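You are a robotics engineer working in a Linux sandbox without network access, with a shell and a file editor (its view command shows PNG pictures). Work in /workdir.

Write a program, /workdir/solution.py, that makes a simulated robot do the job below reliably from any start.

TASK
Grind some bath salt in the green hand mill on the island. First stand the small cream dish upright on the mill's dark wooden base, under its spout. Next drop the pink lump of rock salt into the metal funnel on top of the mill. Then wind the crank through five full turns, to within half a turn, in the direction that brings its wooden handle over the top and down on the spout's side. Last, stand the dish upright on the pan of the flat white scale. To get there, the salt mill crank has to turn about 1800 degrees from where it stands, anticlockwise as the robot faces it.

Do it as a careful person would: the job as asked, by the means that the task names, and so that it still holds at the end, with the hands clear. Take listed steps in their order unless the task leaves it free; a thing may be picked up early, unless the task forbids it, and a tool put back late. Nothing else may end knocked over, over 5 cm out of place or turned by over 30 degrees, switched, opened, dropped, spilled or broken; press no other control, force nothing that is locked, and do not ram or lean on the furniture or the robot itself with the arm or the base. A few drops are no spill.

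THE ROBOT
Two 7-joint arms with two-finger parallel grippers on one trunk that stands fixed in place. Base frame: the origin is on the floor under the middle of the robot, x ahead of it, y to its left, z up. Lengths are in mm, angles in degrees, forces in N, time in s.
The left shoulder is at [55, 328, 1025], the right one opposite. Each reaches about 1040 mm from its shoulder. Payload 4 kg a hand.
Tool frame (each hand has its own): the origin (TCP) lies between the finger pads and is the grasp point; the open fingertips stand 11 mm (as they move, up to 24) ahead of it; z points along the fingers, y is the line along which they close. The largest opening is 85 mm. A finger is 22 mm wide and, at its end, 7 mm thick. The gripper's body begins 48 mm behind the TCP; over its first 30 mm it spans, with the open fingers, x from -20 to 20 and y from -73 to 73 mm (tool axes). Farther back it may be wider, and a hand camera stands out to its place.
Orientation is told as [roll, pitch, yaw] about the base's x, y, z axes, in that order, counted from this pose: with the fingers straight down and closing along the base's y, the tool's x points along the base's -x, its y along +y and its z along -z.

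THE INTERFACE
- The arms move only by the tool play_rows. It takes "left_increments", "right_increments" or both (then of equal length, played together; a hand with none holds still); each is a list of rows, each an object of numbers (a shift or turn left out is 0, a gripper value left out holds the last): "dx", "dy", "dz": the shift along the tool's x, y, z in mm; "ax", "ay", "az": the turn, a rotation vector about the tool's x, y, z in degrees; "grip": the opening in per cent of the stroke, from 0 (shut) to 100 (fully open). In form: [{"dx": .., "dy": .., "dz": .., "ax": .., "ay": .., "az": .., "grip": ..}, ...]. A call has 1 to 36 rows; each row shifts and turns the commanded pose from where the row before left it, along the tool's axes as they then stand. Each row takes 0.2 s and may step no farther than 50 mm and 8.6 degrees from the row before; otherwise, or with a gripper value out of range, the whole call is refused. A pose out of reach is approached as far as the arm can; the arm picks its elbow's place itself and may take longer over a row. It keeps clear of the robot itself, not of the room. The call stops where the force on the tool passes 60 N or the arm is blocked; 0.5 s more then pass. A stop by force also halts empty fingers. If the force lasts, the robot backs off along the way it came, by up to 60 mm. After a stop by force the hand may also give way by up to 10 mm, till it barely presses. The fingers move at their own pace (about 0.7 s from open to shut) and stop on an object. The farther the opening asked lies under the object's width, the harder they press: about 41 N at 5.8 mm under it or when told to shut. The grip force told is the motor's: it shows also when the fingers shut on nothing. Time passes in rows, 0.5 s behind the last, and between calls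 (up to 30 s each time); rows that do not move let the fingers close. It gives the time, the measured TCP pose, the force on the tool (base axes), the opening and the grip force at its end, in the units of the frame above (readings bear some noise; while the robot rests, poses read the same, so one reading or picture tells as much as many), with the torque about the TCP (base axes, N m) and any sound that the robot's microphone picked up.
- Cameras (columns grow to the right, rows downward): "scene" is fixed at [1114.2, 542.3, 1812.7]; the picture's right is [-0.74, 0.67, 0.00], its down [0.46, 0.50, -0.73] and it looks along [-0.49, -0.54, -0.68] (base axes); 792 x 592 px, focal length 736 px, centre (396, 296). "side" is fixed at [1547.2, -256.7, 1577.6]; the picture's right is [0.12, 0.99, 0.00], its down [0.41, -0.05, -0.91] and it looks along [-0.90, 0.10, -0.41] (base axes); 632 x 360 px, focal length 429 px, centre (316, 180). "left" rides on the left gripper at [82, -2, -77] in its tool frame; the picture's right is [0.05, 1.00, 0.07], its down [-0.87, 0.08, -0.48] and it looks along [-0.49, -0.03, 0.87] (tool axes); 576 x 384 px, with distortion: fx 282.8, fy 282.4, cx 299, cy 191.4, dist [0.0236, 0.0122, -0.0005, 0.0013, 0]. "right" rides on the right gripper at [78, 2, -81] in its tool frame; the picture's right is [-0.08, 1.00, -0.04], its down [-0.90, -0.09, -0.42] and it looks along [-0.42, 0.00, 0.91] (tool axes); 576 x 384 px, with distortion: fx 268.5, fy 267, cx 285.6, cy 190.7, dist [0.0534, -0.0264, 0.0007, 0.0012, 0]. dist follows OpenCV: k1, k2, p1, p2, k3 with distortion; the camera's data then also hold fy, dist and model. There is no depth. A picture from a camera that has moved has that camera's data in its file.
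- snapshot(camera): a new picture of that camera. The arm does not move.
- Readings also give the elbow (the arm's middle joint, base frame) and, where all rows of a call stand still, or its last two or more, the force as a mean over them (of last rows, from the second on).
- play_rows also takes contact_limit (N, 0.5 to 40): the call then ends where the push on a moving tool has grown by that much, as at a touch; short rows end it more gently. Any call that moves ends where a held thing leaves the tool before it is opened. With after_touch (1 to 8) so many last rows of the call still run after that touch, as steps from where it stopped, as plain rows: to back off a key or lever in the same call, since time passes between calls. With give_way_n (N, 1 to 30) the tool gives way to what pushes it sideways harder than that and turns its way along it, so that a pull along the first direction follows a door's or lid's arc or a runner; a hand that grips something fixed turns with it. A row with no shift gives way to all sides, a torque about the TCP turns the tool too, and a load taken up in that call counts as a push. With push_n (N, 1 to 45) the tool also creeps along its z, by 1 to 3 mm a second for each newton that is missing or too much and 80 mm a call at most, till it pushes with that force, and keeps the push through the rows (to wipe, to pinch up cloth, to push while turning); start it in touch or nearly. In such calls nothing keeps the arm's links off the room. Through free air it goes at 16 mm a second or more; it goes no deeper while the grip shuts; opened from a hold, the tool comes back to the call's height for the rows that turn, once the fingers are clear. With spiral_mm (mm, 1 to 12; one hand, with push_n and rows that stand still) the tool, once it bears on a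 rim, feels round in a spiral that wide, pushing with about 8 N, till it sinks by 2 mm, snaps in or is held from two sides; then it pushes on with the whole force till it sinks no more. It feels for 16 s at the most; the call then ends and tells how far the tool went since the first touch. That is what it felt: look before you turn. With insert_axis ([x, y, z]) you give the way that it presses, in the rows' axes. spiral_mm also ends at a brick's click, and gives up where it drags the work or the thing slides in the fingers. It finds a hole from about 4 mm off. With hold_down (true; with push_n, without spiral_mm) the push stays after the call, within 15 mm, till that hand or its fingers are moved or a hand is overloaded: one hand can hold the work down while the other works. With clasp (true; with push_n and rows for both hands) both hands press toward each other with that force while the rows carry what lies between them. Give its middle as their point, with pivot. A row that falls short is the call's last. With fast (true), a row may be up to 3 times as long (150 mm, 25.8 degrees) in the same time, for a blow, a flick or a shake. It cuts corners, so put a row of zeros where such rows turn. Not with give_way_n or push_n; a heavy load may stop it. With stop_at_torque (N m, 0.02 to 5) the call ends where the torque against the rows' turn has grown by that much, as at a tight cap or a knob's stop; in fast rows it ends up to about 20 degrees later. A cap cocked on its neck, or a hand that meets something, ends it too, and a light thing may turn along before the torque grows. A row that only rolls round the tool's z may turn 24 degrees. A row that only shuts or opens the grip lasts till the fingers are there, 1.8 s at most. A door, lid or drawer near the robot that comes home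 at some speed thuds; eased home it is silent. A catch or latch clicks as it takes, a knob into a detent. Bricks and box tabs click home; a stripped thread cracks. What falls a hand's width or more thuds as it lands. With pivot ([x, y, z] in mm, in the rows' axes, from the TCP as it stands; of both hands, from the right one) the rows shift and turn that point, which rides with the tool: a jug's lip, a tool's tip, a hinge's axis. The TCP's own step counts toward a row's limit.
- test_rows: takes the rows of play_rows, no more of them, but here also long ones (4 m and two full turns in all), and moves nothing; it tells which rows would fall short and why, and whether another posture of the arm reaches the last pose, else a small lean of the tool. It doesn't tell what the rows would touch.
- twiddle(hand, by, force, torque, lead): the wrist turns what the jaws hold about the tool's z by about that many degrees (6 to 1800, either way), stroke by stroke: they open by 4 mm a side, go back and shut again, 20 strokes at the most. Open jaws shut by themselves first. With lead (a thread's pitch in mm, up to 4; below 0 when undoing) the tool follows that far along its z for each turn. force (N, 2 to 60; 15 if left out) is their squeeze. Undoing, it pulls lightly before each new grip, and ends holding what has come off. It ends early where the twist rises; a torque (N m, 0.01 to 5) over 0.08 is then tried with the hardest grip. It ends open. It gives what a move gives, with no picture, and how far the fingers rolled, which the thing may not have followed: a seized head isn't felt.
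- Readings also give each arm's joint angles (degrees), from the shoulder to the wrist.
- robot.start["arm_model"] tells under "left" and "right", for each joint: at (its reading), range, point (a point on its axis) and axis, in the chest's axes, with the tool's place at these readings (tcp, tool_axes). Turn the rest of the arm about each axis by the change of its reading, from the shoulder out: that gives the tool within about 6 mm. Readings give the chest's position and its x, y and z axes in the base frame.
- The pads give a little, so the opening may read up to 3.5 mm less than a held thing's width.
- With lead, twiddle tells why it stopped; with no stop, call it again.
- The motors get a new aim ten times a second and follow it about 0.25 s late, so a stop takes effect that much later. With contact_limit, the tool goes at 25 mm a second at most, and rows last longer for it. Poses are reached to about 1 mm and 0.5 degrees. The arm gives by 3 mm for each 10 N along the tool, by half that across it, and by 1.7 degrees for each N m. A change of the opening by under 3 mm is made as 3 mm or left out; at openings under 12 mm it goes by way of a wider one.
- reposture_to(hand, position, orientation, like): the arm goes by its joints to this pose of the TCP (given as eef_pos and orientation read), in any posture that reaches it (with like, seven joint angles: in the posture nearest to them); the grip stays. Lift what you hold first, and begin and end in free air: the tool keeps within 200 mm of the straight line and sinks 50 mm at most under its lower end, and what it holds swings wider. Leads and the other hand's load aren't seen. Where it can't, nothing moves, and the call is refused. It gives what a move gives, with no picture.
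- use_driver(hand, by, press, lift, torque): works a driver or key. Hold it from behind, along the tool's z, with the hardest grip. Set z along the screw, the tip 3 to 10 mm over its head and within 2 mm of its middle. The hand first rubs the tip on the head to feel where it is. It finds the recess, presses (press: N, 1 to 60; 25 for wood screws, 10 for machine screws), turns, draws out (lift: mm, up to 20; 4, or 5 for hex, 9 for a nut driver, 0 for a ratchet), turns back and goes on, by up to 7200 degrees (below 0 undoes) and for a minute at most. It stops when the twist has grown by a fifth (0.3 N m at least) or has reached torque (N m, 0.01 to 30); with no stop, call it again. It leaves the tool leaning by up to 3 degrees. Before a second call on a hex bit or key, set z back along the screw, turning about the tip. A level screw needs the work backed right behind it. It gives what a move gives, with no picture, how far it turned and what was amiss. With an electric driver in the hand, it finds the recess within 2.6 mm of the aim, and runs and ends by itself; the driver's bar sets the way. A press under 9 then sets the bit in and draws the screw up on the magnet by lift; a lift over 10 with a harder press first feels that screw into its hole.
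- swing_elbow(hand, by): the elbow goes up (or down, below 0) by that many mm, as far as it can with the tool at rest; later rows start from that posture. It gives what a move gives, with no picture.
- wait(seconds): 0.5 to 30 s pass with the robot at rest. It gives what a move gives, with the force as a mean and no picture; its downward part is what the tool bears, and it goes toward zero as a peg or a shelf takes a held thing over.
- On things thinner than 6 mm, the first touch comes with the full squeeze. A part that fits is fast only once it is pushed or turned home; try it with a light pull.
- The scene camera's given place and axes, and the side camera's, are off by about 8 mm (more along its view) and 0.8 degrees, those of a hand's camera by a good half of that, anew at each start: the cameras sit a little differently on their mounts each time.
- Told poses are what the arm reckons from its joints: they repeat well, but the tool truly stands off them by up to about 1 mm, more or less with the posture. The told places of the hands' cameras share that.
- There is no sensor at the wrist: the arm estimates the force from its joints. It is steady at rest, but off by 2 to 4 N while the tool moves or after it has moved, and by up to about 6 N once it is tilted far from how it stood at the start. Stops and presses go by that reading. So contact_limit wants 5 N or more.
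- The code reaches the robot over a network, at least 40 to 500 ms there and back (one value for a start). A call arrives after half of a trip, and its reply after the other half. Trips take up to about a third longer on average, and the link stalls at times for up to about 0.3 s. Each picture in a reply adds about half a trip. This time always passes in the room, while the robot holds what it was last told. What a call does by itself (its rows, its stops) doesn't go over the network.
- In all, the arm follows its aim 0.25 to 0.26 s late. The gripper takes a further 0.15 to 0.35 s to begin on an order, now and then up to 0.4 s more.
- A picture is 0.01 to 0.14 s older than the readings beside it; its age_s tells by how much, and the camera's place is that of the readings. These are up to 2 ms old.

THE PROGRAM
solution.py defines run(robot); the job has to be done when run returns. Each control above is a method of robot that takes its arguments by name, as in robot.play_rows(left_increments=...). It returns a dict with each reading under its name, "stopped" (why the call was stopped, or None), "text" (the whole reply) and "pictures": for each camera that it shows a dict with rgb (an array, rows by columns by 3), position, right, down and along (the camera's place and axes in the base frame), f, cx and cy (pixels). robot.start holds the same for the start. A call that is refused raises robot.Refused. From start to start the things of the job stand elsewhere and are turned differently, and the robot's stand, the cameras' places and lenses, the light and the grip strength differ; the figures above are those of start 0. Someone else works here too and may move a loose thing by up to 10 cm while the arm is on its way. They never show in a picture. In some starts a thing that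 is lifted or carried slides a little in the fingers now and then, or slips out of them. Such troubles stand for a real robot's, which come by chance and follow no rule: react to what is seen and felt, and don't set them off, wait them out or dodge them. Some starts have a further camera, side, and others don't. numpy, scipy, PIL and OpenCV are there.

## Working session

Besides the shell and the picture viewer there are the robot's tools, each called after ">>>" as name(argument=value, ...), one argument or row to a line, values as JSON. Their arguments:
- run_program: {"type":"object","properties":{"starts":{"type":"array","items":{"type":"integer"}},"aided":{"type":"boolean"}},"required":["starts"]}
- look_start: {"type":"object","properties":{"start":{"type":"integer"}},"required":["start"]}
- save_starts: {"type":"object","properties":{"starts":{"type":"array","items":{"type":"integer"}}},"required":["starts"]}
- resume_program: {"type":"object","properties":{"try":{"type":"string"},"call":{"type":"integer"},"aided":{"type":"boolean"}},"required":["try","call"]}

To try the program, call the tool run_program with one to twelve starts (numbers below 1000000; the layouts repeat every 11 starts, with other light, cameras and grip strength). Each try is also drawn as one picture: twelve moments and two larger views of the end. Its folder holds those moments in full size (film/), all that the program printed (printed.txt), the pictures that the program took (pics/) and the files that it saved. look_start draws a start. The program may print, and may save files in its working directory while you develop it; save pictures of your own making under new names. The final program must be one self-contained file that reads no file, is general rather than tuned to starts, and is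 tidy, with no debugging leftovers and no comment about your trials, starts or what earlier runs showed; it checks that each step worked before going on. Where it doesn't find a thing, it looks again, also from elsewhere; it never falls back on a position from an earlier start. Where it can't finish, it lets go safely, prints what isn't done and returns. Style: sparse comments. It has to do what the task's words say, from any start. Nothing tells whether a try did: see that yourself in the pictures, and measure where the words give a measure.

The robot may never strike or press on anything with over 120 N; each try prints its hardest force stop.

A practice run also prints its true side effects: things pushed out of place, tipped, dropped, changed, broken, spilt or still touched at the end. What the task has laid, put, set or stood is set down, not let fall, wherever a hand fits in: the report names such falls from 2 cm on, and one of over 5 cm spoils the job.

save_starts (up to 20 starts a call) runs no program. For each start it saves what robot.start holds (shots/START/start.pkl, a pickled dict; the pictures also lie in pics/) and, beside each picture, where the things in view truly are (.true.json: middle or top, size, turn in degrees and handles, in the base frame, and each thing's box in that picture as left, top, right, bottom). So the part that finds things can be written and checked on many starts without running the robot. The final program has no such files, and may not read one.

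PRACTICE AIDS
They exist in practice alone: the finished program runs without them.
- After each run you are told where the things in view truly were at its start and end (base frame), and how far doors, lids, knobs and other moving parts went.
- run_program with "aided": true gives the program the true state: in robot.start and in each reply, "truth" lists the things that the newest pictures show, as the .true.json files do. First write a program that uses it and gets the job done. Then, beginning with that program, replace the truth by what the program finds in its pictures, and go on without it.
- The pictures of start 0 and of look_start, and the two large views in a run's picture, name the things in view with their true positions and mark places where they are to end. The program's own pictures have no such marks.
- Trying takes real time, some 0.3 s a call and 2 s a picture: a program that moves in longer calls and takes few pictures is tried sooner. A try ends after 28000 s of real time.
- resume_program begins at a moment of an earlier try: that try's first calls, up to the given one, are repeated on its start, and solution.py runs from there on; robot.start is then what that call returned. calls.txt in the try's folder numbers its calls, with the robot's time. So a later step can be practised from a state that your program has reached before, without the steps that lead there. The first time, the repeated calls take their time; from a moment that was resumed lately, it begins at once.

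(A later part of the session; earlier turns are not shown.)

View /workdir/v/g1.png

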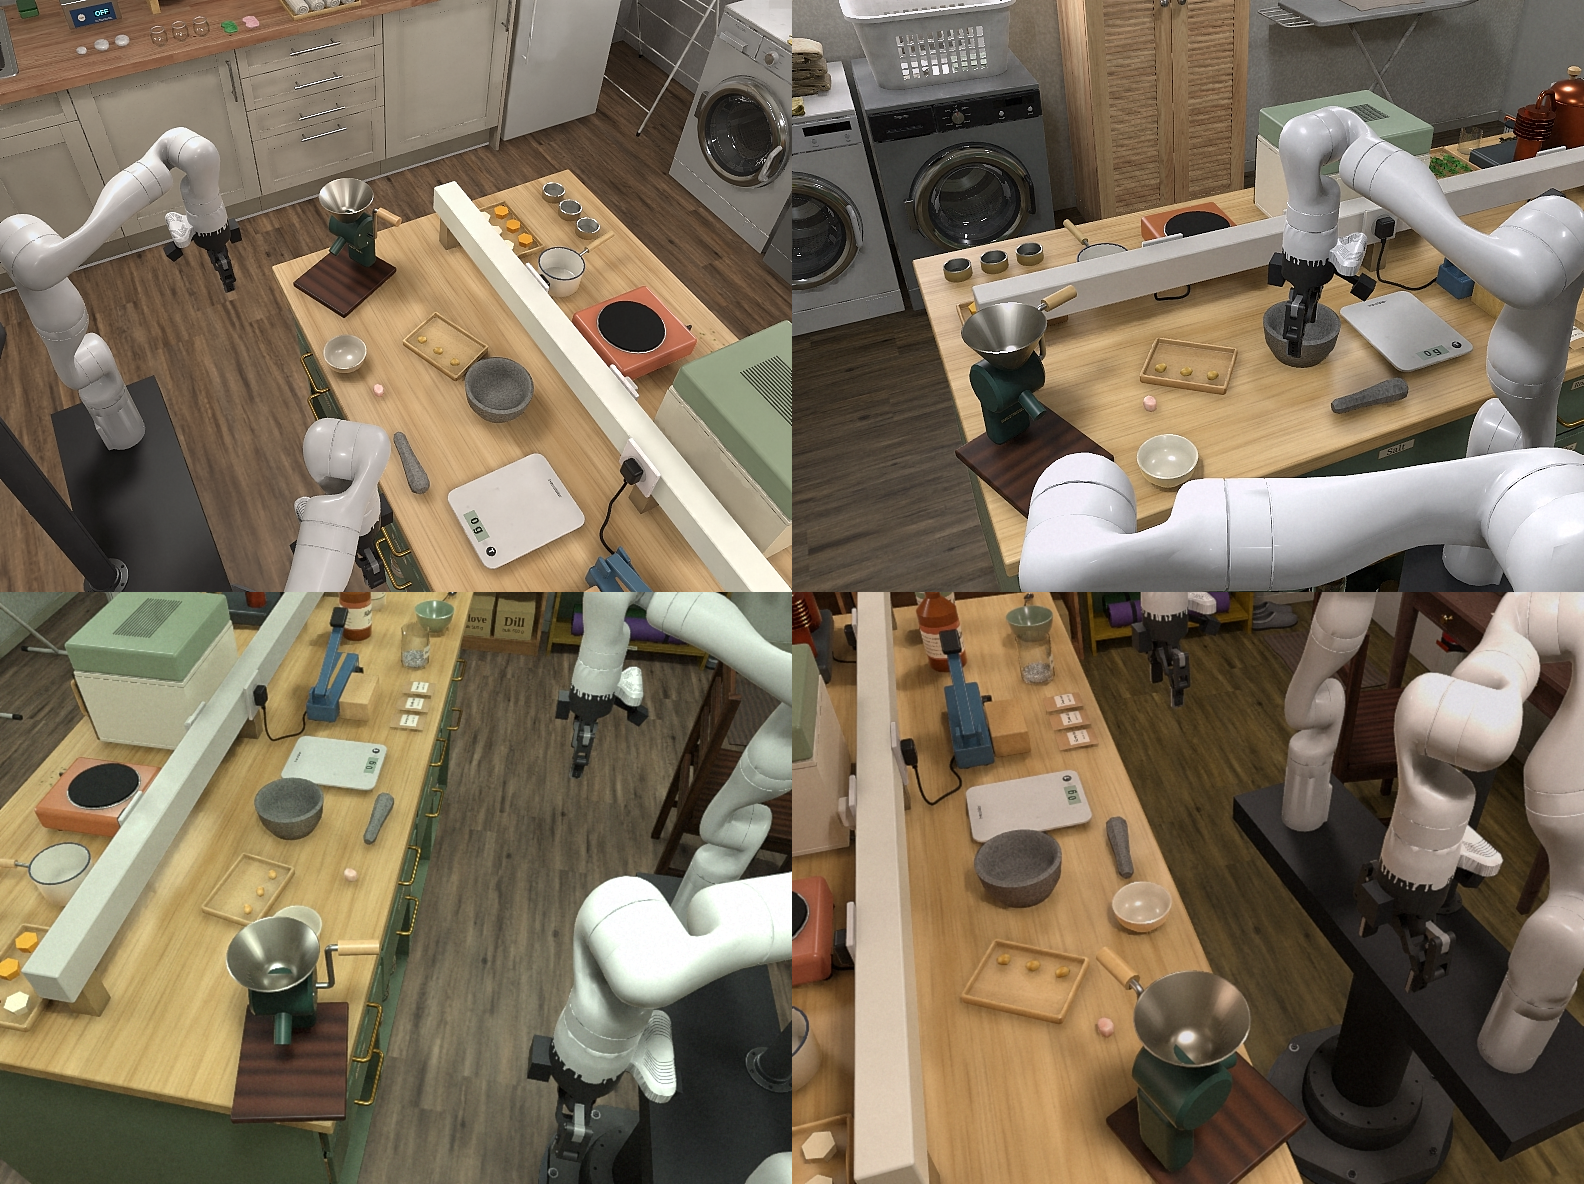

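View /workdir/v/g2.png

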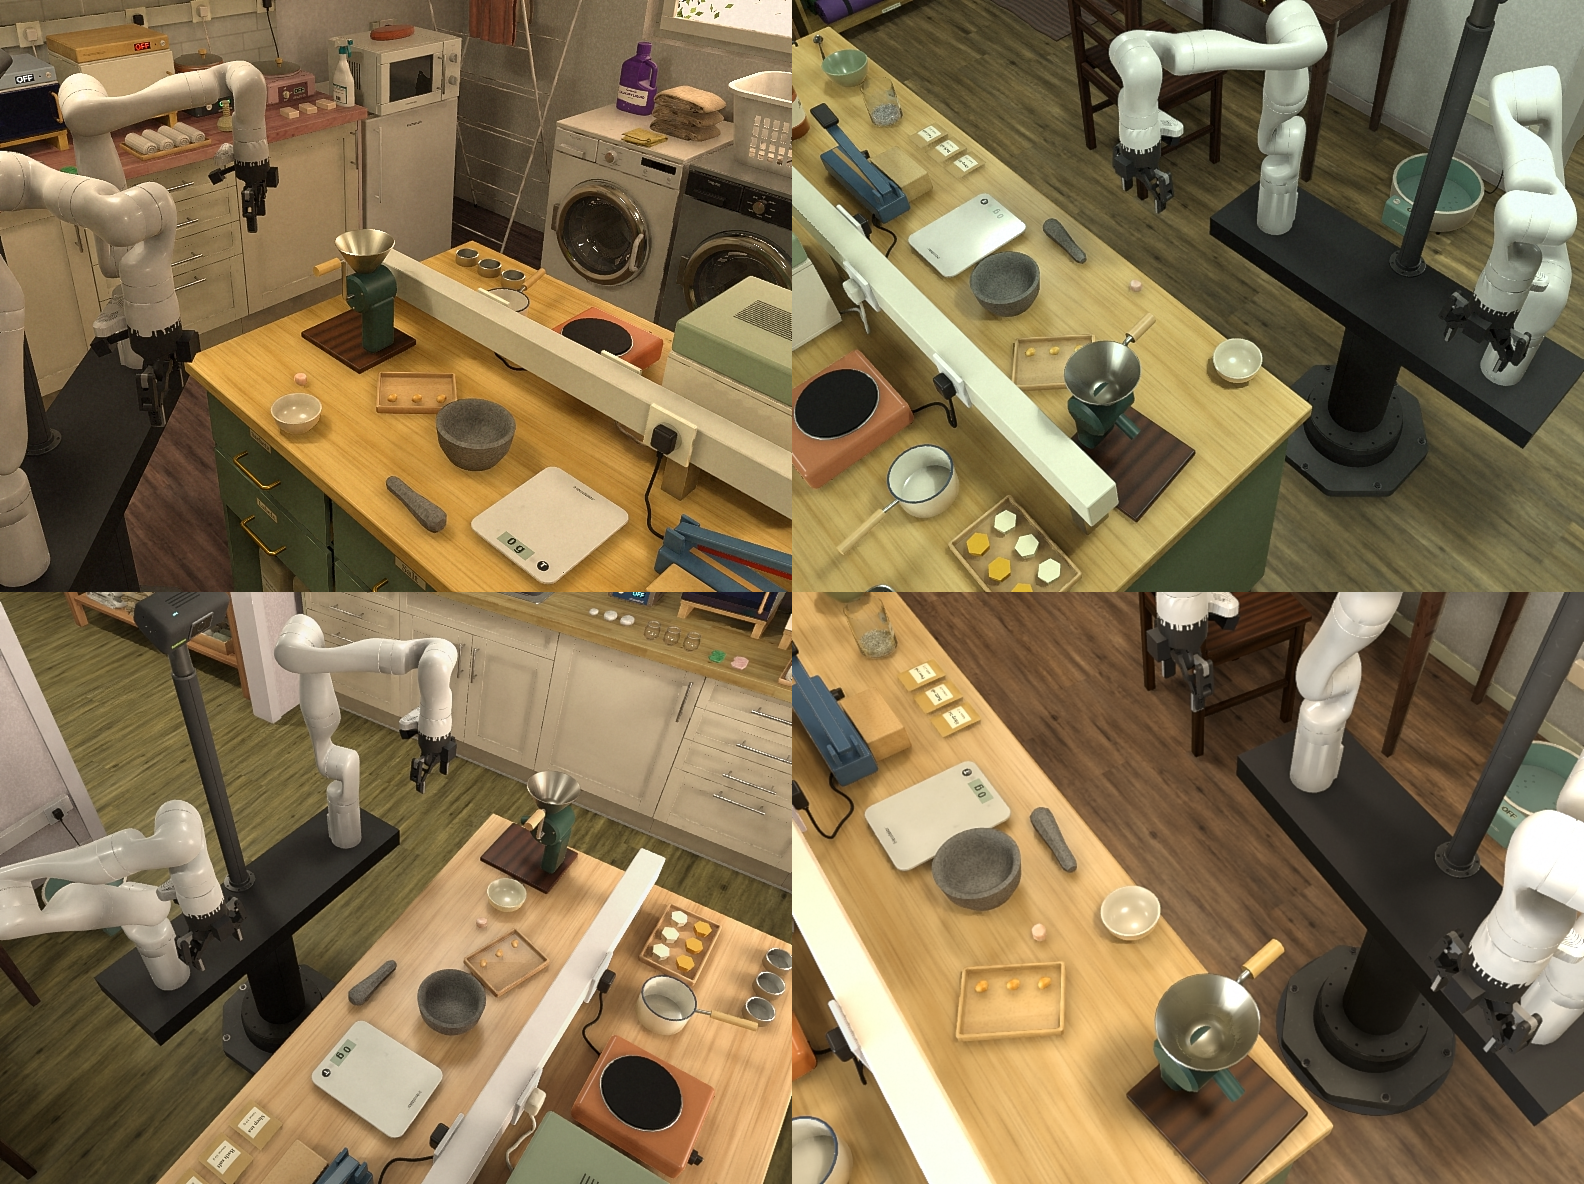

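```bash
cd /workdir && python3 -c "
import json,pickle
for s in range(20):
    d=pickle.load(open(f'shots/{s}/start.pkl','rb'))
    print('==',s,list(d['pictures']), d['pictures']['scene']['position'], d['pictures']['scene']['along'],d['pictures']['scene']['f'],d['pictures']['scene']['rgb'].shape, d['left_eef_pos'],d['right_eef_pos'])
    T=json.load(open(f'shots/{s}/pics/000_scene.true.json'))['things']
    for t in T:
        print('   ',{k:v for k,v in t.items() if k not in('box','moves','shut_open')})
"; python3 -c "import cv2,scipy,numpy;print(cv2.__version__,scipy.__version__,numpy.__version__)"; python3 -c "import torch"; python3 -c "import sklearn"; python3 -c "import matplotlib"; free -g
```

```text
== 0 ['scene', 'right', 'left', 'side'] [1114.2  542.3 1812.7] [-0.4918 -0.542  -0.6815] 736.1 (592, 792, 3) [373.5, 335.1, 1129.0] [373.7, -335.5, 1129.1]
    {'name': 'salt dish', 'centre': [604.0, -116.0, 917.0], 'size': [96.0, 91.0, 41.0], 'yaw': 88.0, 'tilt': 0, 'foot_top_z': [896.0, 937.0]}
    {'name': "stand under the mill's chute", 'top': [638.0, 258.0, 912.0], 'size': [80.0, 80.0], 'yaw': -167.0}
    {'name': 'rock salt lump', 'centre': [744.0, -172.0, 906.0], 'size': [27.0, 23.0, 20.0], 'yaw': 101.0, 'tilt': 0, 'foot_top_z': [896.0, 916.0]}
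    {'name': 'salt mill', 'centre': [648.0, 216.0, 1024.0], 'size': [170.0, 200.0, 257.0], 'yaw': -167.0, 'tilt': 0, 'foot_top_z': [896.0, 1153.0]}
    {'name': 'salt mill crank', 'centre': [560.0, 155.0, 1123.0], 'handles': [[545.0, 151.0, 1138.0]], 'axis': [-0.98, -0.22, 0.0], 'pivot': [598.0, 163.0, 1048.0], 'now': 0.0}
    {'name': 'herb scale pan', 'top': [814.0, -489.0, 914.0], 'size': [146.0, 140.0], 'yaw': -85.0}
    {'name': 'granite pestle', 'centre': [640.0, -327.0, 914.0], 'size': [141.0, 42.0, 42.0], 'yaw': 93.0, 'tilt': 67, 'foot_top_z': [884.0, 944.0]}
== 1 ['scene', 'right', 'left', 'side'] [1340.5 -403.7 2189.1] [-0.5179  0.3559 -0.7779] 754.8 (592, 792, 3) [373.5, 335.4, 1129.2] [373.3, -335.5, 1129.3]
    {'name': 'salt dish', 'centre': [522.0, 144.0, 923.0], 'size': [96.0, 91.0, 41.0], 'yaw': -163.0, 'tilt': 0, 'foot_top_z': [902.0, 943.0]}
    {'name': "stand under the mill's chute", 'top': [697.0, 527.0, 918.0], 'size': [80.0, 80.0], 'yaw': -101.0}
    {'name': 'rock salt lump', 'centre': [528.0, 238.0, 912.0], 'size': [27.0, 23.0, 20.0], 'yaw': 41.0, 'tilt': 0, 'foot_top_z': [902.0, 922.0]}
    {'name': 'salt mill', 'centre': [739.0, 519.0, 1031.0], 'size': [170.0, 200.0, 257.0], 'yaw': -101.0, 'tilt': 0, 'foot_top_z': [902.0, 1159.0]}
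    {'name': 'salt mill crank', 'centre': [759.0, 414.0, 1130.0], 'handles': [[756.0, 398.0, 1144.0]], 'axis': [-0.2, -0.98, 0.0], 'pivot': [767.0, 452.0, 1054.0], 'now': 0.0}
    {'name': 'herb scale pan', 'top': [737.0, -226.0, 920.0], 'size': [146.0, 140.0], 'yaw': -84.0}
    {'name': 'open tea sachet', 'centre': [603.0, -450.0, 908.0], 'corners': [[568.0, -430.0, 907.0], [573.0, -477.0, 910.0], [642.0, -464.0, 907.0], [632.0, -424.0, 907.0]], 'top_z': 915.0}
    {'name': 'herb scale tare button', 'centre': [639.0, -291.0, 921.0], 'handles': [[639.0, -291.0, 923.0]], 'axis': [0.0, 0.0, -1.0], 'now': -0.0}
    {'name': 'open bath salt sachet', 'centre': [611.0, -530.0, 908.0], 'corners': [[576.0, -510.0, 907.0], [581.0, -556.0, 910.0], [650.0, -544.0, 907.0], [640.0, -504.0, 907.0]], 'top_z': 915.0}
    {'name': 'granite pestle', 'centre': [560.0, -67.0, 920.0], 'size': [141.0, 42.0, 42.0], 'yaw': 94.0, 'tilt': 67, 'foot_top_z': [890.0, 950.0]}
    {'name': 'herb scale', 'centre': [719.0, -228.0, 911.0], 'size': [170.0, 220.0, 18.0], 'yaw': -84.0, 'tilt': 0, 'foot_top_z': [902.0, 920.0]}
    {'name': 'open foot soak sachet', 'centre': [619.0, -609.0, 908.0], 'corners': [[584.0, -589.0, 907.0], [589.0, -636.0, 910.0], [657.0, -623.0, 907.0], [648.0, -583.0, 907.0]], 'top_z': 915.0}
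    {'name': 'resin tear', 'centre': [733.0, 240.0, 915.0], 'size': [22.0, 16.0, 14.0], 'yaw': 122.0, 'tilt': 0, 'foot_top_z': [908.0, 922.0]}
    {'name': 'resin tear', 'centre': [736.0, 193.0, 915.0], 'size': [22.0, 16.0, 14.0], 'yaw': 117.0, 'tilt': 0, 'foot_top_z': [908.0, 922.0]}
== 2 ['scene', 'right', 'left', 'side'] [ 417.3  517.9 1992.3] [ 0.0344 -0.6472 -0.7615] 813.3 (592, 792, 3) [373.9, 334.7, 1129.5] [374.3, -335.7, 1129.2]
    {'name': 'salt dish', 'centre': [543.0, -305.0, 912.0], 'size': [96.0, 91.0, 41.0], 'yaw': 116.0, 'tilt': 0, 'foot_top_z': [891.0, 932.0]}
    {'name': "stand under the mill's chute", 'top': [687.0, -93.0, 907.0], 'size': [80.0, 80.0], 'yaw': -145.0}
    {'name': 'rock salt lump', 'centre': [463.0, -487.0, 901.0], 'size': [27.0, 23.0, 20.0], 'yaw': -137.0, 'tilt': 0, 'foot_top_z': [891.0, 911.0]}
    {'name': 'salt mill', 'centre': [711.0, -128.0, 1020.0], 'size': [170.0, 200.0, 257.0], 'yaw': -145.0, 'tilt': 0, 'foot_top_z': [891.0, 1148.0]}
    {'name': 'salt mill crank', 'centre': [653.0, -217.0, 1119.0], 'handles': [[640.0, -226.0, 1133.0]], 'axis': [-0.82, -0.57, 0.0], 'pivot': [685.0, -195.0, 1043.0], 'now': 0.0}
    {'name': 'herb scale pan', 'top': [231.0, -739.0, 909.0], 'size': [146.0, 140.0], 'yaw': -139.0}
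    {'name': 'granite pestle', 'centre': [258.0, -503.0, 909.0], 'size': [141.0, 42.0, 42.0], 'yaw': 39.0, 'tilt': 67, 'foot_top_z': [879.0, 939.0]}
    {'name': 'resin tear', 'centre': [569.0, -449.0, 904.0], 'size': [22.0, 16.0, 14.0], 'yaw': 95.0, 'tilt': 0, 'foot_top_z': [897.0, 911.0]}
    {'name': 'resin tear', 'centre': [550.0, -493.0, 904.0], 'size': [22.0, 16.0, 14.0], 'yaw': 90.0, 'tilt': 0, 'foot_top_z': [897.0, 911.0]}
    {'name': 'resin tear', 'centre': [530.0, -536.0, 904.0], 'size': [20.0, 17.0, 14.0], 'yaw': 121.0, 'tilt': 0, 'foot_top_z': [897.0, 911.0]}
    {'name': 'lump tray', 'centre': [572.0, -503.0, 900.0], 'size': [160.0, 120.0, 18.0], 'yaw': -115.0, 'tilt': 0, 'foot_top_z': [891.0, 909.0]}
    {'name': 'granite mortar', 'centre': [404.0, -618.0, 927.0], 'size': [144.0, 144.0, 72.0], 'yaw': 41.0, 'tilt': 0, 'foot_top_z': [891.0, 963.0]}
== 3 ['scene', 'right', 'left', 'side'] [1572.2 -597.1 2107.4] [-0.7306  0.1363 -0.6691] 758.0 (592, 792, 3) [373.9, 335.1, 1129.3] [373.3, -335.3, 1129.2]
    {'name': 'salt dish', 'centre': [542.0, -506.0, 911.0], 'size': [96.0, 91.0, 41.0], 'yaw': 153.0, 'tilt': 0, 'foot_top_z': [891.0, 932.0]}
    {'name': "stand under the mill's chute", 'top': [722.0, -319.0, 907.0], 'size': [80.0, 80.0], 'yaw': 148.0}
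    {'name': 'rock salt lump', 'centre': [452.0, -553.0, 901.0], 'size': [27.0, 23.0, 20.0], 'yaw': -1.0, 'tilt': 0, 'foot_top_z': [891.0, 911.0]}
    {'name': 'salt mill', 'centre': [699.0, -356.0, 1019.0], 'size': [170.0, 200.0, 257.0], 'yaw': 148.0, 'tilt': 0, 'foot_top_z': [891.0, 1147.0]}
    {'name': 'salt mill crank', 'centre': [594.0, -336.0, 1118.0], 'handles': [[580.0, -328.0, 1133.0]], 'axis': [-0.84, 0.54, 0.0], 'pivot': [627.0, -357.0, 1043.0], 'now': 0.0}
    {'name': 'herb scale pan', 'top': [316.0, -969.0, 909.0], 'size': [146.0, 140.0], 'yaw': -129.0}
    {'name': 'resin tear', 'centre': [554.0, -653.0, 904.0], 'size': [20.0, 17.0, 14.0], 'yaw': 53.0, 'tilt': 0, 'foot_top_z': [897.0, 911.0]}
== 4 ['scene', 'right', 'left', 'side'] [ 231.6 -770.7 2230.1] [ 0.3001  0.5909 -0.7488] 732.9 (592, 792, 3) [373.7, 335.4, 1129.2] [373.5, -335.6, 1129.2]
    {'name': 'salt dish', 'centre': [565.0, 166.0, 920.0], 'size': [96.0, 91.0, 41.0], 'yaw': 81.0, 'tilt': 0, 'foot_top_z': [900.0, 941.0]}
    {'name': "stand under the mill's chute", 'top': [632.0, 383.0, 916.0], 'size': [80.0, 80.0], 'yaw': -66.0}
    {'name': 'rock salt lump', 'centre': [593.0, 57.0, 910.0], 'size': [27.0, 23.0, 20.0], 'yaw': 111.0, 'tilt': 0, 'foot_top_z': [900.0, 920.0]}
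    {'name': 'salt mill', 'centre': [671.0, 401.0, 1028.0], 'size': [170.0, 200.0, 257.0], 'yaw': -66.0, 'tilt': 0, 'foot_top_z': [900.0, 1156.0]}
    {'name': 'salt mill crank', 'centre': [748.0, 327.0, 1127.0], 'handles': [[754.0, 312.0, 1142.0]], 'axis': [0.41, -0.91, 0.0], 'pivot': [732.0, 362.0, 1052.0], 'now': 0.0}
    {'name': 'herb scale pan', 'top': [724.0, -311.0, 918.0], 'size': [146.0, 140.0], 'yaw': -92.0}
    {'name': 'herb scale tare button', 'centre': [618.0, -363.0, 919.0], 'handles': [[618.0, -363.0, 920.0]], 'axis': [0.0, 0.0, -1.0], 'now': -0.0}
    {'name': 'open tea sachet', 'centre': [563.0, -516.0, 905.0], 'corners': [[531.0, -491.0, 904.0], [529.0, -539.0, 907.0], [599.0, -535.0, 904.0], [594.0, -494.0, 905.0]], 'top_z': 912.0}
    {'name': 'granite pestle', 'centre': [570.0, -130.0, 917.0], 'size': [141.0, 42.0, 42.0], 'yaw': 86.0, 'tilt': 67, 'foot_top_z': [887.0, 948.0]}
    {'name': 'open bath salt sachet', 'centre': [560.0, -596.0, 905.0], 'corners': [[528.0, -571.0, 904.0], [527.0, -618.0, 907.0], [596.0, -615.0, 904.0], [592.0, -574.0, 905.0]], 'top_z': 912.0}
    {'name': 'herb scale', 'centre': [706.0, -311.0, 909.0], 'size': [170.0, 220.0, 18.0], 'yaw': -92.0, 'tilt': 0, 'foot_top_z': [900.0, 918.0]}
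    {'name': 'open foot soak sachet', 'centre': [557.0, -676.0, 905.0], 'corners': [[525.0, -651.0, 904.0], [524.0, -698.0, 907.0], [594.0, -695.0, 904.0], [589.0, -654.0, 905.0]], 'top_z': 912.0}
== 5 ['scene', 'right', 'left', 'side'] [ 193.2  626.4 1861.9] [ 0.2812 -0.7679 -0.5756] 813.3 (592, 792, 3) [373.6, 335.4, 1129.5] [374.0, -334.6, 1129.2]
    {'name': 'salt dish', 'centre': [541.0, -201.0, 921.0], 'size': [96.0, 91.0, 41.0], 'yaw': -157.0, 'tilt': 0, 'foot_top_z': [900.0, 941.0]}
    {'name': "stand under the mill's chute", 'top': [715.0, -138.0, 916.0], 'size': [80.0, 80.0], 'yaw': -113.0}
    {'name': 'rock salt lump', 'centre': [627.0, -333.0, 910.0], 'size': [27.0, 23.0, 20.0], 'yaw': 163.0, 'tilt': 0, 'foot_top_z': [900.0, 920.0]}
    {'name': 'salt mill', 'centre': [755.0, -155.0, 1028.0], 'size': [170.0, 200.0, 257.0], 'yaw': -113.0, 'tilt': 0, 'foot_top_z': [900.0, 1157.0]}
    {'name': 'salt mill crank', 'centre': [753.0, -262.0, 1127.0], 'handles': [[747.0, -276.0, 1142.0]], 'axis': [-0.39, -0.92, 0.0], 'pivot': [768.0, -226.0, 1052.0], 'now': 0.0}
    {'name': 'herb scale pan', 'top': [258.0, -710.0, 918.0], 'size': [146.0, 140.0], 'yaw': -135.0}
    {'name': 'granite pestle', 'centre': [272.0, -472.0, 918.0], 'size': [141.0, 42.0, 42.0], 'yaw': 43.0, 'tilt': 67, 'foot_top_z': [888.0, 948.0]}
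    {'name': 'resin tear', 'centre': [551.0, -439.0, 913.0], 'size': [20.0, 17.0, 14.0], 'yaw': 63.0, 'tilt': 0, 'foot_top_z': [906.0, 920.0]}
    {'name': 'granite mortar', 'centre': [424.0, -578.0, 936.0], 'size': [144.0, 144.0, 72.0], 'yaw': 45.0, 'tilt': 0, 'foot_top_z': [900.0, 972.0]}
    {'name': 'resin tear', 'centre': [598.0, -433.0, 913.0], 'size': [22.0, 16.0, 14.0], 'yaw': 32.0, 'tilt': 0, 'foot_top_z': [906.0, 920.0]}
    {'name': 'lump tray', 'centre': [601.0, -458.0, 909.0], 'size': [160.0, 120.0, 18.0], 'yaw': -173.0, 'tilt': 0, 'foot_top_z': [900.0, 918.0]}
    {'name': 'resin tear', 'centre': [645.0, -426.0, 913.0], 'size': [22.0, 16.0, 14.0], 'yaw': 37.0, 'tilt': 0, 'foot_top_z': [906.0, 920.0]}
    {'name': 'herb scale', 'centre': [246.0, -697.0, 909.0], 'size': [170.0, 220.0, 18.0], 'yaw': -135.0, 'tilt': 0, 'foot_top_z': [900.0, 918.0]}
== 6 ['scene', 'right', 'left', 'side'] [ 485.3  682.7 1858.3] [ 0.1364 -0.6648 -0.7344] 661.4 (592, 792, 3) [373.5, 335.6, 1129.7] [373.4, -335.5, 1129.2]
    {'name': 'salt dish', 'centre': [824.0, -6.0, 914.0], 'size': [96.0, 91.0, 41.0], 'yaw': -180.0, 'tilt': 0, 'foot_top_z': [893.0, 934.0]}
    {'name': "stand under the mill's chute", 'top': [746.0, 271.0, 909.0], 'size': [80.0, 80.0], 'yaw': -167.0}
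    {'name': 'rock salt lump', 'centre': [765.0, -174.0, 903.0], 'size': [27.0, 23.0, 20.0], 'yaw': 180.0, 'tilt': 0, 'foot_top_z': [893.0, 913.0]}
    {'name': 'salt mill', 'centre': [756.0, 229.0, 1021.0], 'size': [170.0, 200.0, 257.0], 'yaw': -167.0, 'tilt': 0, 'foot_top_z': [893.0, 1150.0]}
    {'name': 'salt mill crank', 'centre': [669.0, 167.0, 1120.0], 'handles': [[653.0, 164.0, 1135.0]], 'axis': [-0.97, -0.23, 0.0], 'pivot': [707.0, 176.0, 1045.0], 'now': 0.0}
    {'name': 'herb scale pan', 'top': [907.0, -514.0, 911.0], 'size': [146.0, 140.0], 'yaw': -89.0}
    {'name': 'granite pestle', 'centre': [745.0, -340.0, 911.0], 'size': [141.0, 42.0, 42.0], 'yaw': 89.0, 'tilt': 67, 'foot_top_z': [881.0, 941.0]}
== 7 ['scene', 'right', 'left', 'side'] [ 822.6  768.  1797.5] [-0.2868 -0.6603 -0.6941] 763.5 (592, 792, 3) [373.8, 335.3, 1129.3] [374.1, -335.7, 1129.1]
    {'name': 'salt dish', 'centre': [542.0, -51.0, 912.0], 'size': [96.0, 91.0, 41.0], 'yaw': 83.0, 'tilt': 0, 'foot_top_z': [892.0, 933.0]}
    {'name': "stand under the mill's chute", 'top': [561.0, 313.0, 908.0], 'size': [80.0, 80.0], 'yaw': -74.0}
    {'name': 'rock salt lump', 'centre': [672.0, 134.0, 902.0], 'size': [27.0, 23.0, 20.0], 'yaw': -61.0, 'tilt': 0, 'foot_top_z': [892.0, 912.0]}
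    {'name': 'salt mill', 'centre': [602.0, 325.0, 1020.0], 'size': [170.0, 200.0, 257.0], 'yaw': -74.0, 'tilt': 0, 'foot_top_z': [892.0, 1148.0]}
    {'name': 'salt mill crank', 'centre': [668.0, 241.0, 1119.0], 'handles': [[673.0, 225.0, 1134.0]], 'axis': [0.28, -0.96, 0.0], 'pivot': [657.0, 278.0, 1044.0], 'now': -0.0}
    {'name': 'herb scale pan', 'top': [653.0, -410.0, 910.0], 'size': [146.0, 140.0], 'yaw': -97.0}
    {'name': 'granite pestle', 'centre': [515.0, -216.0, 910.0], 'size': [141.0, 42.0, 42.0], 'yaw': 81.0, 'tilt': 67, 'foot_top_z': [879.0, 940.0]}
    {'name': 'herb scale tare button', 'centre': [543.0, -452.0, 911.0], 'handles': [[543.0, -452.0, 912.0]], 'axis': [0.0, 0.0, -1.0], 'now': -0.0}
    {'name': 'herb scale', 'centre': [635.0, -408.0, 901.0], 'size': [170.0, 220.0, 18.0], 'yaw': -97.0, 'tilt': 0, 'foot_top_z': [892.0, 910.0]}
    {'name': 'open tea sachet', 'centre': [474.0, -600.0, 897.0], 'corners': [[444.0, -572.0, 896.0], [438.0, -619.0, 899.0], [508.0, -622.0, 897.0], [507.0, -580.0, 897.0]], 'top_z': 904.0}
    {'name': 'granite mortar', 'centre': [700.0, -204.0, 928.0], 'size': [144.0, 144.0, 72.0], 'yaw': 83.0, 'tilt': 0, 'foot_top_z': [892.0, 964.0]}
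    {'name': 'open bath salt sachet', 'centre': [464.0, -679.0, 897.0], 'corners': [[434.0, -652.0, 896.0], [429.0, -698.0, 899.0], [499.0, -701.0, 897.0], [498.0, -660.0, 897.0]], 'top_z': 904.0}
== 8 ['scene', 'right', 'left', 'side'] [  773.4 -1307.3  1882.2] [-0.0469  0.8658 -0.4982] 813.3 (592, 792, 3) [374.2, 335.3, 1129.6] [373.4, -335.3, 1129.3]
    {'name': 'salt dish', 'centre': [523.0, -93.0, 917.0], 'size': [96.0, 91.0, 41.0], 'yaw': -31.0, 'tilt': 0, 'foot_top_z': [896.0, 937.0]}
    {'name': "stand under the mill's chute", 'top': [580.0, 238.0, 912.0], 'size': [80.0, 80.0], 'yaw': -133.0}
    {'name': 'rock salt lump', 'centre': [508.0, 42.0, 906.0], 'size': [27.0, 23.0, 20.0], 'yaw': 177.0, 'tilt': 0, 'foot_top_z': [896.0, 916.0]}
    {'name': 'salt mill', 'centre': [612.0, 208.0, 1025.0], 'size': [170.0, 200.0, 257.0], 'yaw': -133.0, 'tilt': 0, 'foot_top_z': [896.0, 1153.0]}
    {'name': 'salt mill crank', 'centre': [573.0, 109.0, 1124.0], 'handles': [[562.0, 97.0, 1138.0]], 'axis': [-0.69, -0.73, 0.0], 'pivot': [599.0, 137.0, 1048.0], 'now': 0.0}
    {'name': 'herb scale pan', 'top': [990.0, -316.0, 914.0], 'size': [146.0, 140.0], 'yaw': -45.0}
    {'name': 'shea butter block', 'centre': [706.0, 444.0, 911.0], 'size': [35.0, 40.0, 18.0], 'yaw': -179.0, 'tilt': 0, 'foot_top_z': [902.0, 920.0]}
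    {'name': 'shea butter block', 'centre': [748.0, 401.0, 911.0], 'size': [35.0, 40.0, 18.0], 'yaw': 163.0, 'tilt': 0, 'foot_top_z': [902.0, 920.0]}
< truncated lines 102-133 >
...alt lump', 'centre': [744.0, -172.0, 906.0], 'size': [27.0, 23.0, 20.0], 'yaw': 101.0, 'tilt': 0, 'foot_top_z': [896.0, 916.0]}
    {'name': 'salt mill', 'centre': [648.0, 216.0, 1024.0], 'size': [170.0, 200.0, 257.0], 'yaw': -167.0, 'tilt': 0, 'foot_top_z': [896.0, 1153.0]}
    {'name': 'salt mill crank', 'centre': [560.0, 155.0, 1123.0], 'handles': [[545.0, 151.0, 1138.0]], 'axis': [-0.98, -0.22, 0.0], 'pivot': [598.0, 163.0, 1048.0], 'now': 0.0}
    {'name': 'herb scale pan', 'top': [814.0, -489.0, 914.0], 'size': [146.0, 140.0], 'yaw': -85.0}
    {'name': 'granite pestle', 'centre': [640.0, -327.0, 914.0], 'size': [141.0, 42.0, 42.0], 'yaw': 93.0, 'tilt': 67, 'foot_top_z': [884.0, 944.0]}
== 12 ['scene', 'right', 'left', 'side'] [1053.7 -471.9 1846. ] [-0.4562  0.5144 -0.7262] 495.6 (592, 792, 3) [372.8, 334.6, 1128.8] [373.3, -335.2, 1129.5]
    {'name': 'salt dish', 'centre': [522.0, 144.0, 923.0], 'size': [96.0, 91.0, 41.0], 'yaw': -163.0, 'tilt': 0, 'foot_top_z': [902.0, 943.0]}
    {'name': "stand under the mill's chute", 'top': [697.0, 527.0, 918.0], 'size': [80.0, 80.0], 'yaw': -101.0}
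    {'name': 'rock salt lump', 'centre': [528.0, 238.0, 912.0], 'size': [27.0, 23.0, 20.0], 'yaw': 41.0, 'tilt': 0, 'foot_top_z': [902.0, 922.0]}
    {'name': 'salt mill', 'centre': [739.0, 519.0, 1031.0], 'size': [170.0, 200.0, 257.0], 'yaw': -101.0, 'tilt': 0, 'foot_top_z': [902.0, 1159.0]}
    {'name': 'salt mill crank', 'centre': [759.0, 414.0, 1130.0], 'handles': [[756.0, 398.0, 1144.0]], 'axis': [-0.2, -0.98, 0.0], 'pivot': [767.0, 452.0, 1054.0], 'now': 0.0}
    {'name': 'herb scale pan', 'top': [737.0, -226.0, 920.0], 'size': [146.0, 140.0], 'yaw': -84.0}
    {'name': 'open tea sachet', 'centre': [603.0, -450.0, 908.0], 'corners': [[568.0, -430.0, 907.0], [573.0, -477.0, 910.0], [642.0, -464.0, 907.0], [632.0, -424.0, 907.0]], 'top_z': 915.0}
    {'name': 'herb scale tare button', 'centre': [639.0, -291.0, 921.0], 'handles': [[639.0, -291.0, 923.0]], 'axis': [0.0, 0.0, -1.0], 'now': -0.0}
    {'name': 'open bath salt sachet', 'centre': [611.0, -530.0, 908.0], 'corners': [[576.0, -510.0, 907.0], [581.0, -556.0, 910.0], [650.0, -544.0, 907.0], [640.0, -504.0, 907.0]], 'top_z': 915.0}
    {'name': 'granite pestle', 'centre': [560.0, -67.0, 920.0], 'size': [141.0, 42.0, 42.0], 'yaw': 94.0, 'tilt': 67, 'foot_top_z': [890.0, 950.0]}
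    {'name': 'herb scale', 'centre': [719.0, -228.0, 911.0], 'size': [170.0, 220.0, 18.0], 'yaw': -84.0, 'tilt': 0, 'foot_top_z': [902.0, 920.0]}
    {'name': 'open foot soak sachet', 'centre': [619.0, -609.0, 908.0], 'corners': [[584.0, -589.0, 907.0], [589.0, -636.0, 910.0], [657.0, -623.0, 907.0], [648.0, -583.0, 907.0]], 'top_z': 915.0}
    {'name': 'resin tear', 'centre': [733.0, 240.0, 915.0], 'size': [22.0, 16.0, 14.0], 'yaw': 122.0, 'tilt': 0, 'foot_top_z': [908.0, 922.0]}
    {'name': 'resin tear', 'centre': [736.0, 193.0, 915.0], 'size': [22.0, 16.0, 14.0], 'yaw': 117.0, 'tilt': 0, 'foot_top_z': [908.0, 922.0]}
== 13 ['scene', 'right', 'left', 'side'] [ 852.7  130.2 2084.5] [-0.4332 -0.2194 -0.8742] 708.9 (592, 792, 3) [373.7, 335.8, 1129.8] [373.7, -335.5, 1129.6]
    {'name': 'salt dish', 'centre': [543.0, -305.0, 912.0], 'size': [96.0, 91.0, 41.0], 'yaw': 116.0, 'tilt': 0, 'foot_top_z': [891.0, 932.0]}
    {'name': "stand under the mill's chute", 'top': [687.0, -93.0, 907.0], 'size': [80.0, 80.0], 'yaw': -145.0}
    {'name': 'rock salt lump', 'centre': [463.0, -487.0, 901.0], 'size': [27.0, 23.0, 20.0], 'yaw': -137.0, 'tilt': 0, 'foot_top_z': [891.0, 911.0]}
    {'name': 'salt mill', 'centre': [711.0, -128.0, 1020.0], 'size': [170.0, 200.0, 257.0], 'yaw': -145.0, 'tilt': 0, 'foot_top_z': [891.0, 1148.0]}
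    {'name': 'salt mill crank', 'centre': [653.0, -217.0, 1119.0], 'handles': [[640.0, -226.0, 1133.0]], 'axis': [-0.82, -0.57, 0.0], 'pivot': [685.0, -195.0, 1043.0], 'now': 0.0}
    {'name': 'herb scale pan', 'top': [231.0, -739.0, 909.0], 'size': [146.0, 140.0], 'yaw': -139.0}
    {'name': 'granite pestle', 'centre': [258.0, -503.0, 909.0], 'size': [141.0, 42.0, 42.0], 'yaw': 39.0, 'tilt': 67, 'foot_top_z': [879.0, 939.0]}
    {'name': 'resin tear', 'centre': [569.0, -449.0, 904.0], 'size': [22.0, 16.0, 14.0], 'yaw': 95.0, 'tilt': 0, 'foot_top_z': [897.0, 911.0]}
    {'name': 'resin tear', 'centre': [550.0, -493.0, 904.0], 'size': [22.0, 16.0, 14.0], 'yaw': 90.0, 'tilt': 0, 'foot_top_z': [897.0, 911.0]}
    {'name': 'resin tear', 'centre': [530.0, -536.0, 904.0], 'size': [20.0, 17.0, 14.0], 'yaw': 121.0, 'tilt': 0, 'foot_top_z': [897.0, 911.0]}
    {'name': 'lump tray', 'centre': [572.0, -503.0, 900.0], 'size': [160.0, 120.0, 18.0], 'yaw': -115.0, 'tilt': 0, 'foot_top_z': [891.0, 909.0]}
    {'name': 'granite mortar', 'centre': [404.0, -618.0, 927.0], 'size': [144.0, 144.0, 72.0], 'yaw': 41.0, 'tilt': 0, 'foot_top_z': [891.0, 963.0]}
== 14 ['scene', 'right', 'left', 'side'] [ 973.6  -44.2 2157.6] [-0.4784 -0.1675 -0.862 ] 629.5 (592, 792, 3) [373.6, 335.6, 1129.6] [373.4, -335.3, 1129.2]
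    {'name': 'salt dish', 'centre': [542.0, -506.0, 911.0], 'size': [96.0, 91.0, 41.0], 'yaw': 153.0, 'tilt': 0, 'foot_top_z': [891.0, 932.0]}
    {'name': "stand under the mill's chute", 'top': [722.0, -319.0, 907.0], 'size': [80.0, 80.0], 'yaw': 148.0}
    {'name': 'rock salt lump', 'centre': [452.0, -553.0, 901.0], 'size': [27.0, 23.0, 20.0], 'yaw': -1.0, 'tilt': 0, 'foot_top_z': [891.0, 911.0]}
    {'name': 'salt mill', 'centre': [699.0, -356.0, 1019.0], 'size': [170.0, 200.0, 257.0], 'yaw': 148.0, 'tilt': 0, 'foot_top_z': [891.0, 1147.0]}
    {'name': 'salt mill crank', 'centre': [594.0, -336.0, 1118.0], 'handles': [[580.0, -328.0, 1133.0]], 'axis': [-0.84, 0.54, 0.0], 'pivot': [627.0, -357.0, 1043.0], 'now': 0.0}
    {'name': 'herb scale pan', 'top': [316.0, -969.0, 909.0], 'size': [146.0, 140.0], 'yaw': -129.0}
    {'name': 'resin tear', 'centre': [554.0, -653.0, 904.0], 'size': [20.0, 17.0, 14.0], 'yaw': 53.0, 'tilt': 0, 'foot_top_z': [897.0, 911.0]}
== 15 ['scene', 'right', 'left', 'side'] [1074.2 -250.5 2025.2] [-0.4467  0.2786 -0.8502] 554.9 (592, 792, 3) [373.5, 335.5, 1129.3] [373.7, -334.7, 1129.1]
    {'name': 'salt dish', 'centre': [565.0, 166.0, 920.0], 'size': [96.0, 91.0, 41.0], 'yaw': 81.0, 'tilt': 0, 'foot_top_z': [900.0, 941.0]}
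    {'name': "stand under the mill's chute", 'top': [632.0, 383.0, 916.0], 'size': [80.0, 80.0], 'yaw': -66.0}
    {'name': 'rock salt lump', 'centre': [593.0, 57.0, 910.0], 'size': [27.0, 23.0, 20.0], 'yaw': 111.0, 'tilt': 0, 'foot_top_z': [900.0, 920.0]}
    {'name': 'salt mill', 'centre': [671.0, 401.0, 1028.0], 'size': [170.0, 200.0, 257.0], 'yaw': -66.0, 'tilt': 0, 'foot_top_z': [900.0, 1156.0]}
    {'name': 'salt mill crank', 'centre': [748.0, 327.0, 1127.0], 'handles': [[754.0, 312.0, 1142.0]], 'axis': [0.41, -0.91, 0.0], 'pivot': [732.0, 362.0, 1052.0], 'now': 0.0}
    {'name': 'herb scale pan', 'top': [724.0, -311.0, 918.0], 'size': [146.0, 140.0], 'yaw': -92.0}
    {'name': 'herb scale tare button', 'centre': [618.0, -363.0, 919.0], 'handles': [[618.0, -363.0, 920.0]], 'axis': [0.0, 0.0, -1.0], 'now': -0.0}
    {'name': 'open tea sachet', 'centre': [563.0, -516.0, 905.0], 'corners': [[531.0, -491.0, 904.0], [529.0, -539.0, 907.0], [599.0, -535.0, 904.0], [594.0, -494.0, 905.0]], 'top_z': 912.0}
    {'name': 'granite pestle', 'centre': [570.0, -130.0, 917.0], 'size': [141.0, 42.0, 42.0], 'yaw': 86.0, 'tilt': 67, 'foot_top_z': [887.0, 948.0]}
    {'name': 'open bath salt sachet', 'centre': [560.0, -596.0, 905.0], 'corners': [[528.0, -571.0, 904.0], [527.0, -618.0, 907.0], [596.0, -615.0, 904.0], [592.0, -574.0, 905.0]], 'top_z': 912.0}
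    {'name': 'herb scale', 'centre': [706.0, -311.0, 909.0], 'size': [170.0, 220.0, 18.0], 'yaw': -92.0, 'tilt': 0, 'foot_top_z': [900.0, 918.0]}
    {'name': 'open foot soak sachet', 'centre': [557.0, -676.0, 905.0], 'corners': [[525.0, -651.0, 904.0], [524.0, -698.0, 907.0], [594.0, -695.0, 904.0], [589.0, -654.0, 905.0]], 'top_z': 912.0}
== 16 ['scene', 'right', 'left', 'side'] [1146.2   81.9 1851. ] [-0.6674 -0.1758 -0.7237] 707.0 (592, 792, 3) [373.4, 336.3, 1129.5] [373.7, -335.4, 1129.6]
    {'name': 'salt dish', 'centre': [541.0, -201.0, 921.0], 'size': [96.0, 91.0, 41.0], 'yaw': -157.0, 'tilt': 0, 'foot_top_z': [900.0, 941.0]}
    {'name': "stand under the mill's chute", 'top': [715.0, -138.0, 916.0], 'size': [80.0, 80.0], 'yaw': -113.0}
    {'name': 'rock salt lump', 'centre': [627.0, -333.0, 910.0], 'size': [27.0, 23.0, 20.0], 'yaw': 163.0, 'tilt': 0, 'foot_top_z': [900.0, 920.0]}
    {'name': 'salt mill', 'centre': [755.0, -155.0, 1028.0], 'size': [170.0, 200.0, 257.0], 'yaw': -113.0, 'tilt': 0, 'foot_top_z': [900.0, 1157.0]}
    {'name': 'salt mill crank', 'centre': [753.0, -262.0, 1127.0], 'handles': [[747.0, -276.0, 1142.0]], 'axis': [-0.39, -0.92, 0.0], 'pivot': [768.0, -226.0, 1052.0], 'now': 0.0}
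    {'name': 'herb scale pan', 'top': [258.0, -710.0, 918.0], 'size': [146.0, 140.0], 'yaw': -135.0}
    {'name': 'granite pestle', 'centre': [272.0, -472.0, 918.0], 'size': [141.0, 42.0, 42.0], 'yaw': 43.0, 'tilt': 67, 'foot_top_z': [888.0, 948.0]}
    {'name': 'resin tear', 'centre': [551.0, -439.0, 913.0], 'size': [20.0, 17.0, 14.0], 'yaw': 63.0, 'tilt': 0, 'foot_top_z': [906.0, 920.0]}
    {'name': 'granite mortar', 'centre': [424.0, -578.0, 936.0], 'size': [144.0, 144.0, 72.0], 'yaw': 45.0, 'tilt': 0, 'foot_top_z': [900.0, 972.0]}
    {'name': 'resin tear', 'centre': [598.0, -433.0, 913.0], 'size': [22.0, 16.0, 14.0], 'yaw': 32.0, 'tilt': 0, 'foot_top_z': [906.0, 920.0]}
    {'name': 'lump tray', 'centre': [601.0, -458.0, 909.0], 'size': [160.0, 120.0, 18.0], 'yaw': -173.0, 'tilt': 0, 'foot_top_z': [900.0, 918.0]}
    {'name': 'resin tear', 'centre': [645.0, -426.0, 913.0], 'size': [22.0, 16.0, 14.0], 'yaw': 37.0, 'tilt': 0, 'foot_top_z': [906.0, 920.0]}
    {'name': 'herb scale', 'centre': [246.0, -697.0, 909.0], 'size': [170.0, 220.0, 18.0], 'yaw': -135.0, 'tilt': 0, 'foot_top_z': [900.0, 918.0]}
== 17 ['scene', 'right', 'left', 'side'] [ 917.8  591.7 1938.3] [-0.265  -0.5349 -0.8023] 726.6 (592, 792, 3) [373.5, 335.2, 1129.5] [374.1, -335.5, 1128.9]
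    {'name': 'salt dish', 'centre': [824.0, -6.0, 914.0], 'size': [96.0, 91.0, 41.0], 'yaw': -180.0, 'tilt': 0, 'foot_top_z': [893.0, 934.0]}
    {'name': "stand under the mill's chute", 'top': [746.0, 271.0, 909.0], 'size': [80.0, 80.0], 'yaw': -167.0}
    {'name': 'rock salt lump', 'centre': [765.0, -174.0, 903.0], 'size': [27.0, 23.0, 20.0], 'yaw': 180.0, 'tilt': 0, 'foot_top_z': [893.0, 913.0]}
    {'name': 'salt mill', 'centre': [756.0, 229.0, 1021.0], 'size': [170.0, 200.0, 257.0], 'yaw': -167.0, 'tilt': 0, 'foot_top_z': [893.0, 1150.0]}
    {'name': 'salt mill crank', 'centre': [669.0, 167.0, 1120.0], 'handles': [[653.0, 164.0, 1135.0]], 'axis': [-0.97, -0.23, 0.0], 'pivot': [707.0, 176.0, 1045.0], 'now': 0.0}
    {'name': 'herb scale pan', 'top': [907.0, -514.0, 911.0], 'size': [146.0, 140.0], 'yaw': -89.0}
    {'name': 'granite pestle', 'centre': [745.0, -340.0, 911.0], 'size': [141.0, 42.0, 42.0], 'yaw': 89.0, 'tilt': 67, 'foot_top_z': [881.0, 941.0]}
== 18 ['scene', 'right', 'left', 'side'] [1123.1 -201.7 2005.4] [-0.555   0.1811 -0.8119] 641.4 (592, 792, 3) [373.9, 335.6, 1129.4] [373.4, -335.3, 1129.0]
    {'name': 'salt dish', 'centre': [542.0, -51.0, 912.0], 'size': [96.0, 91.0, 41.0], 'yaw': 83.0, 'tilt': 0, 'foot_top_z': [892.0, 933.0]}
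    {'name': "stand under the mill's chute", 'top': [561.0, 313.0, 908.0], 'size': [80.0, 80.0], 'yaw': -74.0}
    {'name': 'rock salt lump', 'centre': [672.0, 134.0, 902.0], 'size': [27.0, 23.0, 20.0], 'yaw': -61.0, 'tilt': 0, 'foot_top_z': [892.0, 912.0]}
    {'name': 'salt mill', 'centre': [602.0, 325.0, 1020.0], 'size': [170.0, 200.0, 257.0], 'yaw': -74.0, 'tilt': 0, 'foot_top_z': [892.0, 1148.0]}
    {'name': 'salt mill crank', 'centre': [668.0, 241.0, 1119.0], 'handles': [[673.0, 225.0, 1134.0]], 'axis': [0.28, -0.96, 0.0], 'pivot': [657.0, 278.0, 1044.0], 'now': -0.0}
    {'name': 'herb scale pan', 'top': [653.0, -410.0, 910.0], 'size': [146.0, 140.0], 'yaw': -97.0}
    {'name': 'granite pestle', 'centre': [515.0, -216.0, 910.0], 'size': [141.0, 42.0, 42.0], 'yaw': 81.0, 'tilt': 67, 'foot_top_z': [879.0, 940.0]}
    {'name': 'herb scale tare button', 'centre': [543.0, -452.0, 911.0], 'handles': [[543.0, -452.0, 912.0]], 'axis': [0.0, 0.0, -1.0], 'now': -0.0}
    {'name': 'herb scale', 'centre': [635.0, -408.0, 901.0], 'size': [170.0, 220.0, 18.0], 'yaw': -97.0, 'tilt': 0, 'foot_top_z': [892.0, 910.0]}
    {'name': 'open tea sachet', 'centre': [474.0, -600.0, 897.0], 'corners': [[444.0, -572.0, 896.0], [438.0, -619.0, 899.0], [508.0, -622.0, 897.0], [507.0, -580.0, 897.0]], 'top_z': 904.0}
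    {'name': 'granite mortar', 'centre': [700.0, -204.0, 928.0], 'size': [144.0, 144.0, 72.0], 'yaw': 83.0, 'tilt': 0, 'foot_top_z': [892.0, 964.0]}
    {'name': 'open bath salt sachet', 'centre': [464.0, -679.0, 897.0], 'corners': [[434.0, -652.0, 896.0], [429.0, -698.0, 899.0], [499.0, -701.0, 897.0], [498.0, -660.0, 897.0]], 'top_z': 904.0}
== 19 ['scene', 'right', 'left', 'side'] [ 753.7  610.3 1917.6] [-0.1276 -0.5815 -0.8035] 784.6 (592, 792, 3) [374.0, 335.9, 1129.6] [373.4, -334.9, 1129.2]
    {'name': 'salt dish', 'centre': [523.0, -93.0, 917.0], 'size': [96.0, 91.0, 41.0], 'yaw': -31.0, 'tilt': 0, 'foot_top_z': [896.0, 937.0]}
    {'name': "stand under the mill's chute", 'top': [580.0, 238.0, 912.0], 'size': [80.0, 80.0], 'yaw': -133.0}
    {'name': 'rock salt lump', 'centre': [508.0, 42.0, 906.0], 'size': [27.0, 23.0, 20.0], 'yaw': 177.0, 'tilt': 0, 'foot_top_z': [896.0, 916.0]}
    {'name': 'salt mill', 'centre': [612.0, 208.0, 1025.0], 'size': [170.0, 200.0, 257.0], 'yaw': -133.0, 'tilt': 0, 'foot_top_z': [896.0, 1153.0]}
    {'name': 'salt mill crank', 'centre': [573.0, 109.0, 1124.0], 'handles': [[562.0, 97.0, 1138.0]], 'axis': [-0.69, -0.73, 0.0], 'pivot': [599.0, 137.0, 1048.0], 'now': 0.0}
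    {'name': 'herb scale pan', 'top': [990.0, -316.0, 914.0], 'size': [146.0, 140.0], 'yaw': -45.0}
    {'name': 'shea butter block', 'centre': [706.0, 444.0, 911.0], 'size': [35.0, 40.0, 18.0], 'yaw': -179.0, 'tilt': 0, 'foot_top_z': [902.0, 920.0]}
    {'name': 'shea butter block', 'centre': [748.0, 401.0, 911.0], 'size': [35.0, 40.0, 18.0], 'yaw': 163.0, 'tilt': 0, 'foot_top_z': [902.0, 920.0]}
    {'name': 'granite pestle', 'centre': [753.0, -304.0, 914.0], 'size': [141.0, 42.0, 42.0], 'yaw': 133.0, 'tilt': 67, 'foot_top_z': [884.0, 944.0]}
4.12.0 1.16.1 2.3.5
               total        used        free      shared  buff/cache   available
Mem:               3           0           3           0           0           3
Swap:              0           0           0Traceback (most recent call last):
  File "<string>", line 1, in <module>
    import torch
ModuleNotFoundError: No module named 'torch'
Traceback (most recent call last):
  File "<string>", line 1, in <module>
    import sklearn
ModuleNotFoundError: No module named 'sklearn'
Traceback (most recent call last):
  File "<string>", line 1, in <module>
    import matplotlib
ModuleNotFoundError: No module named 'matplotlib'
```

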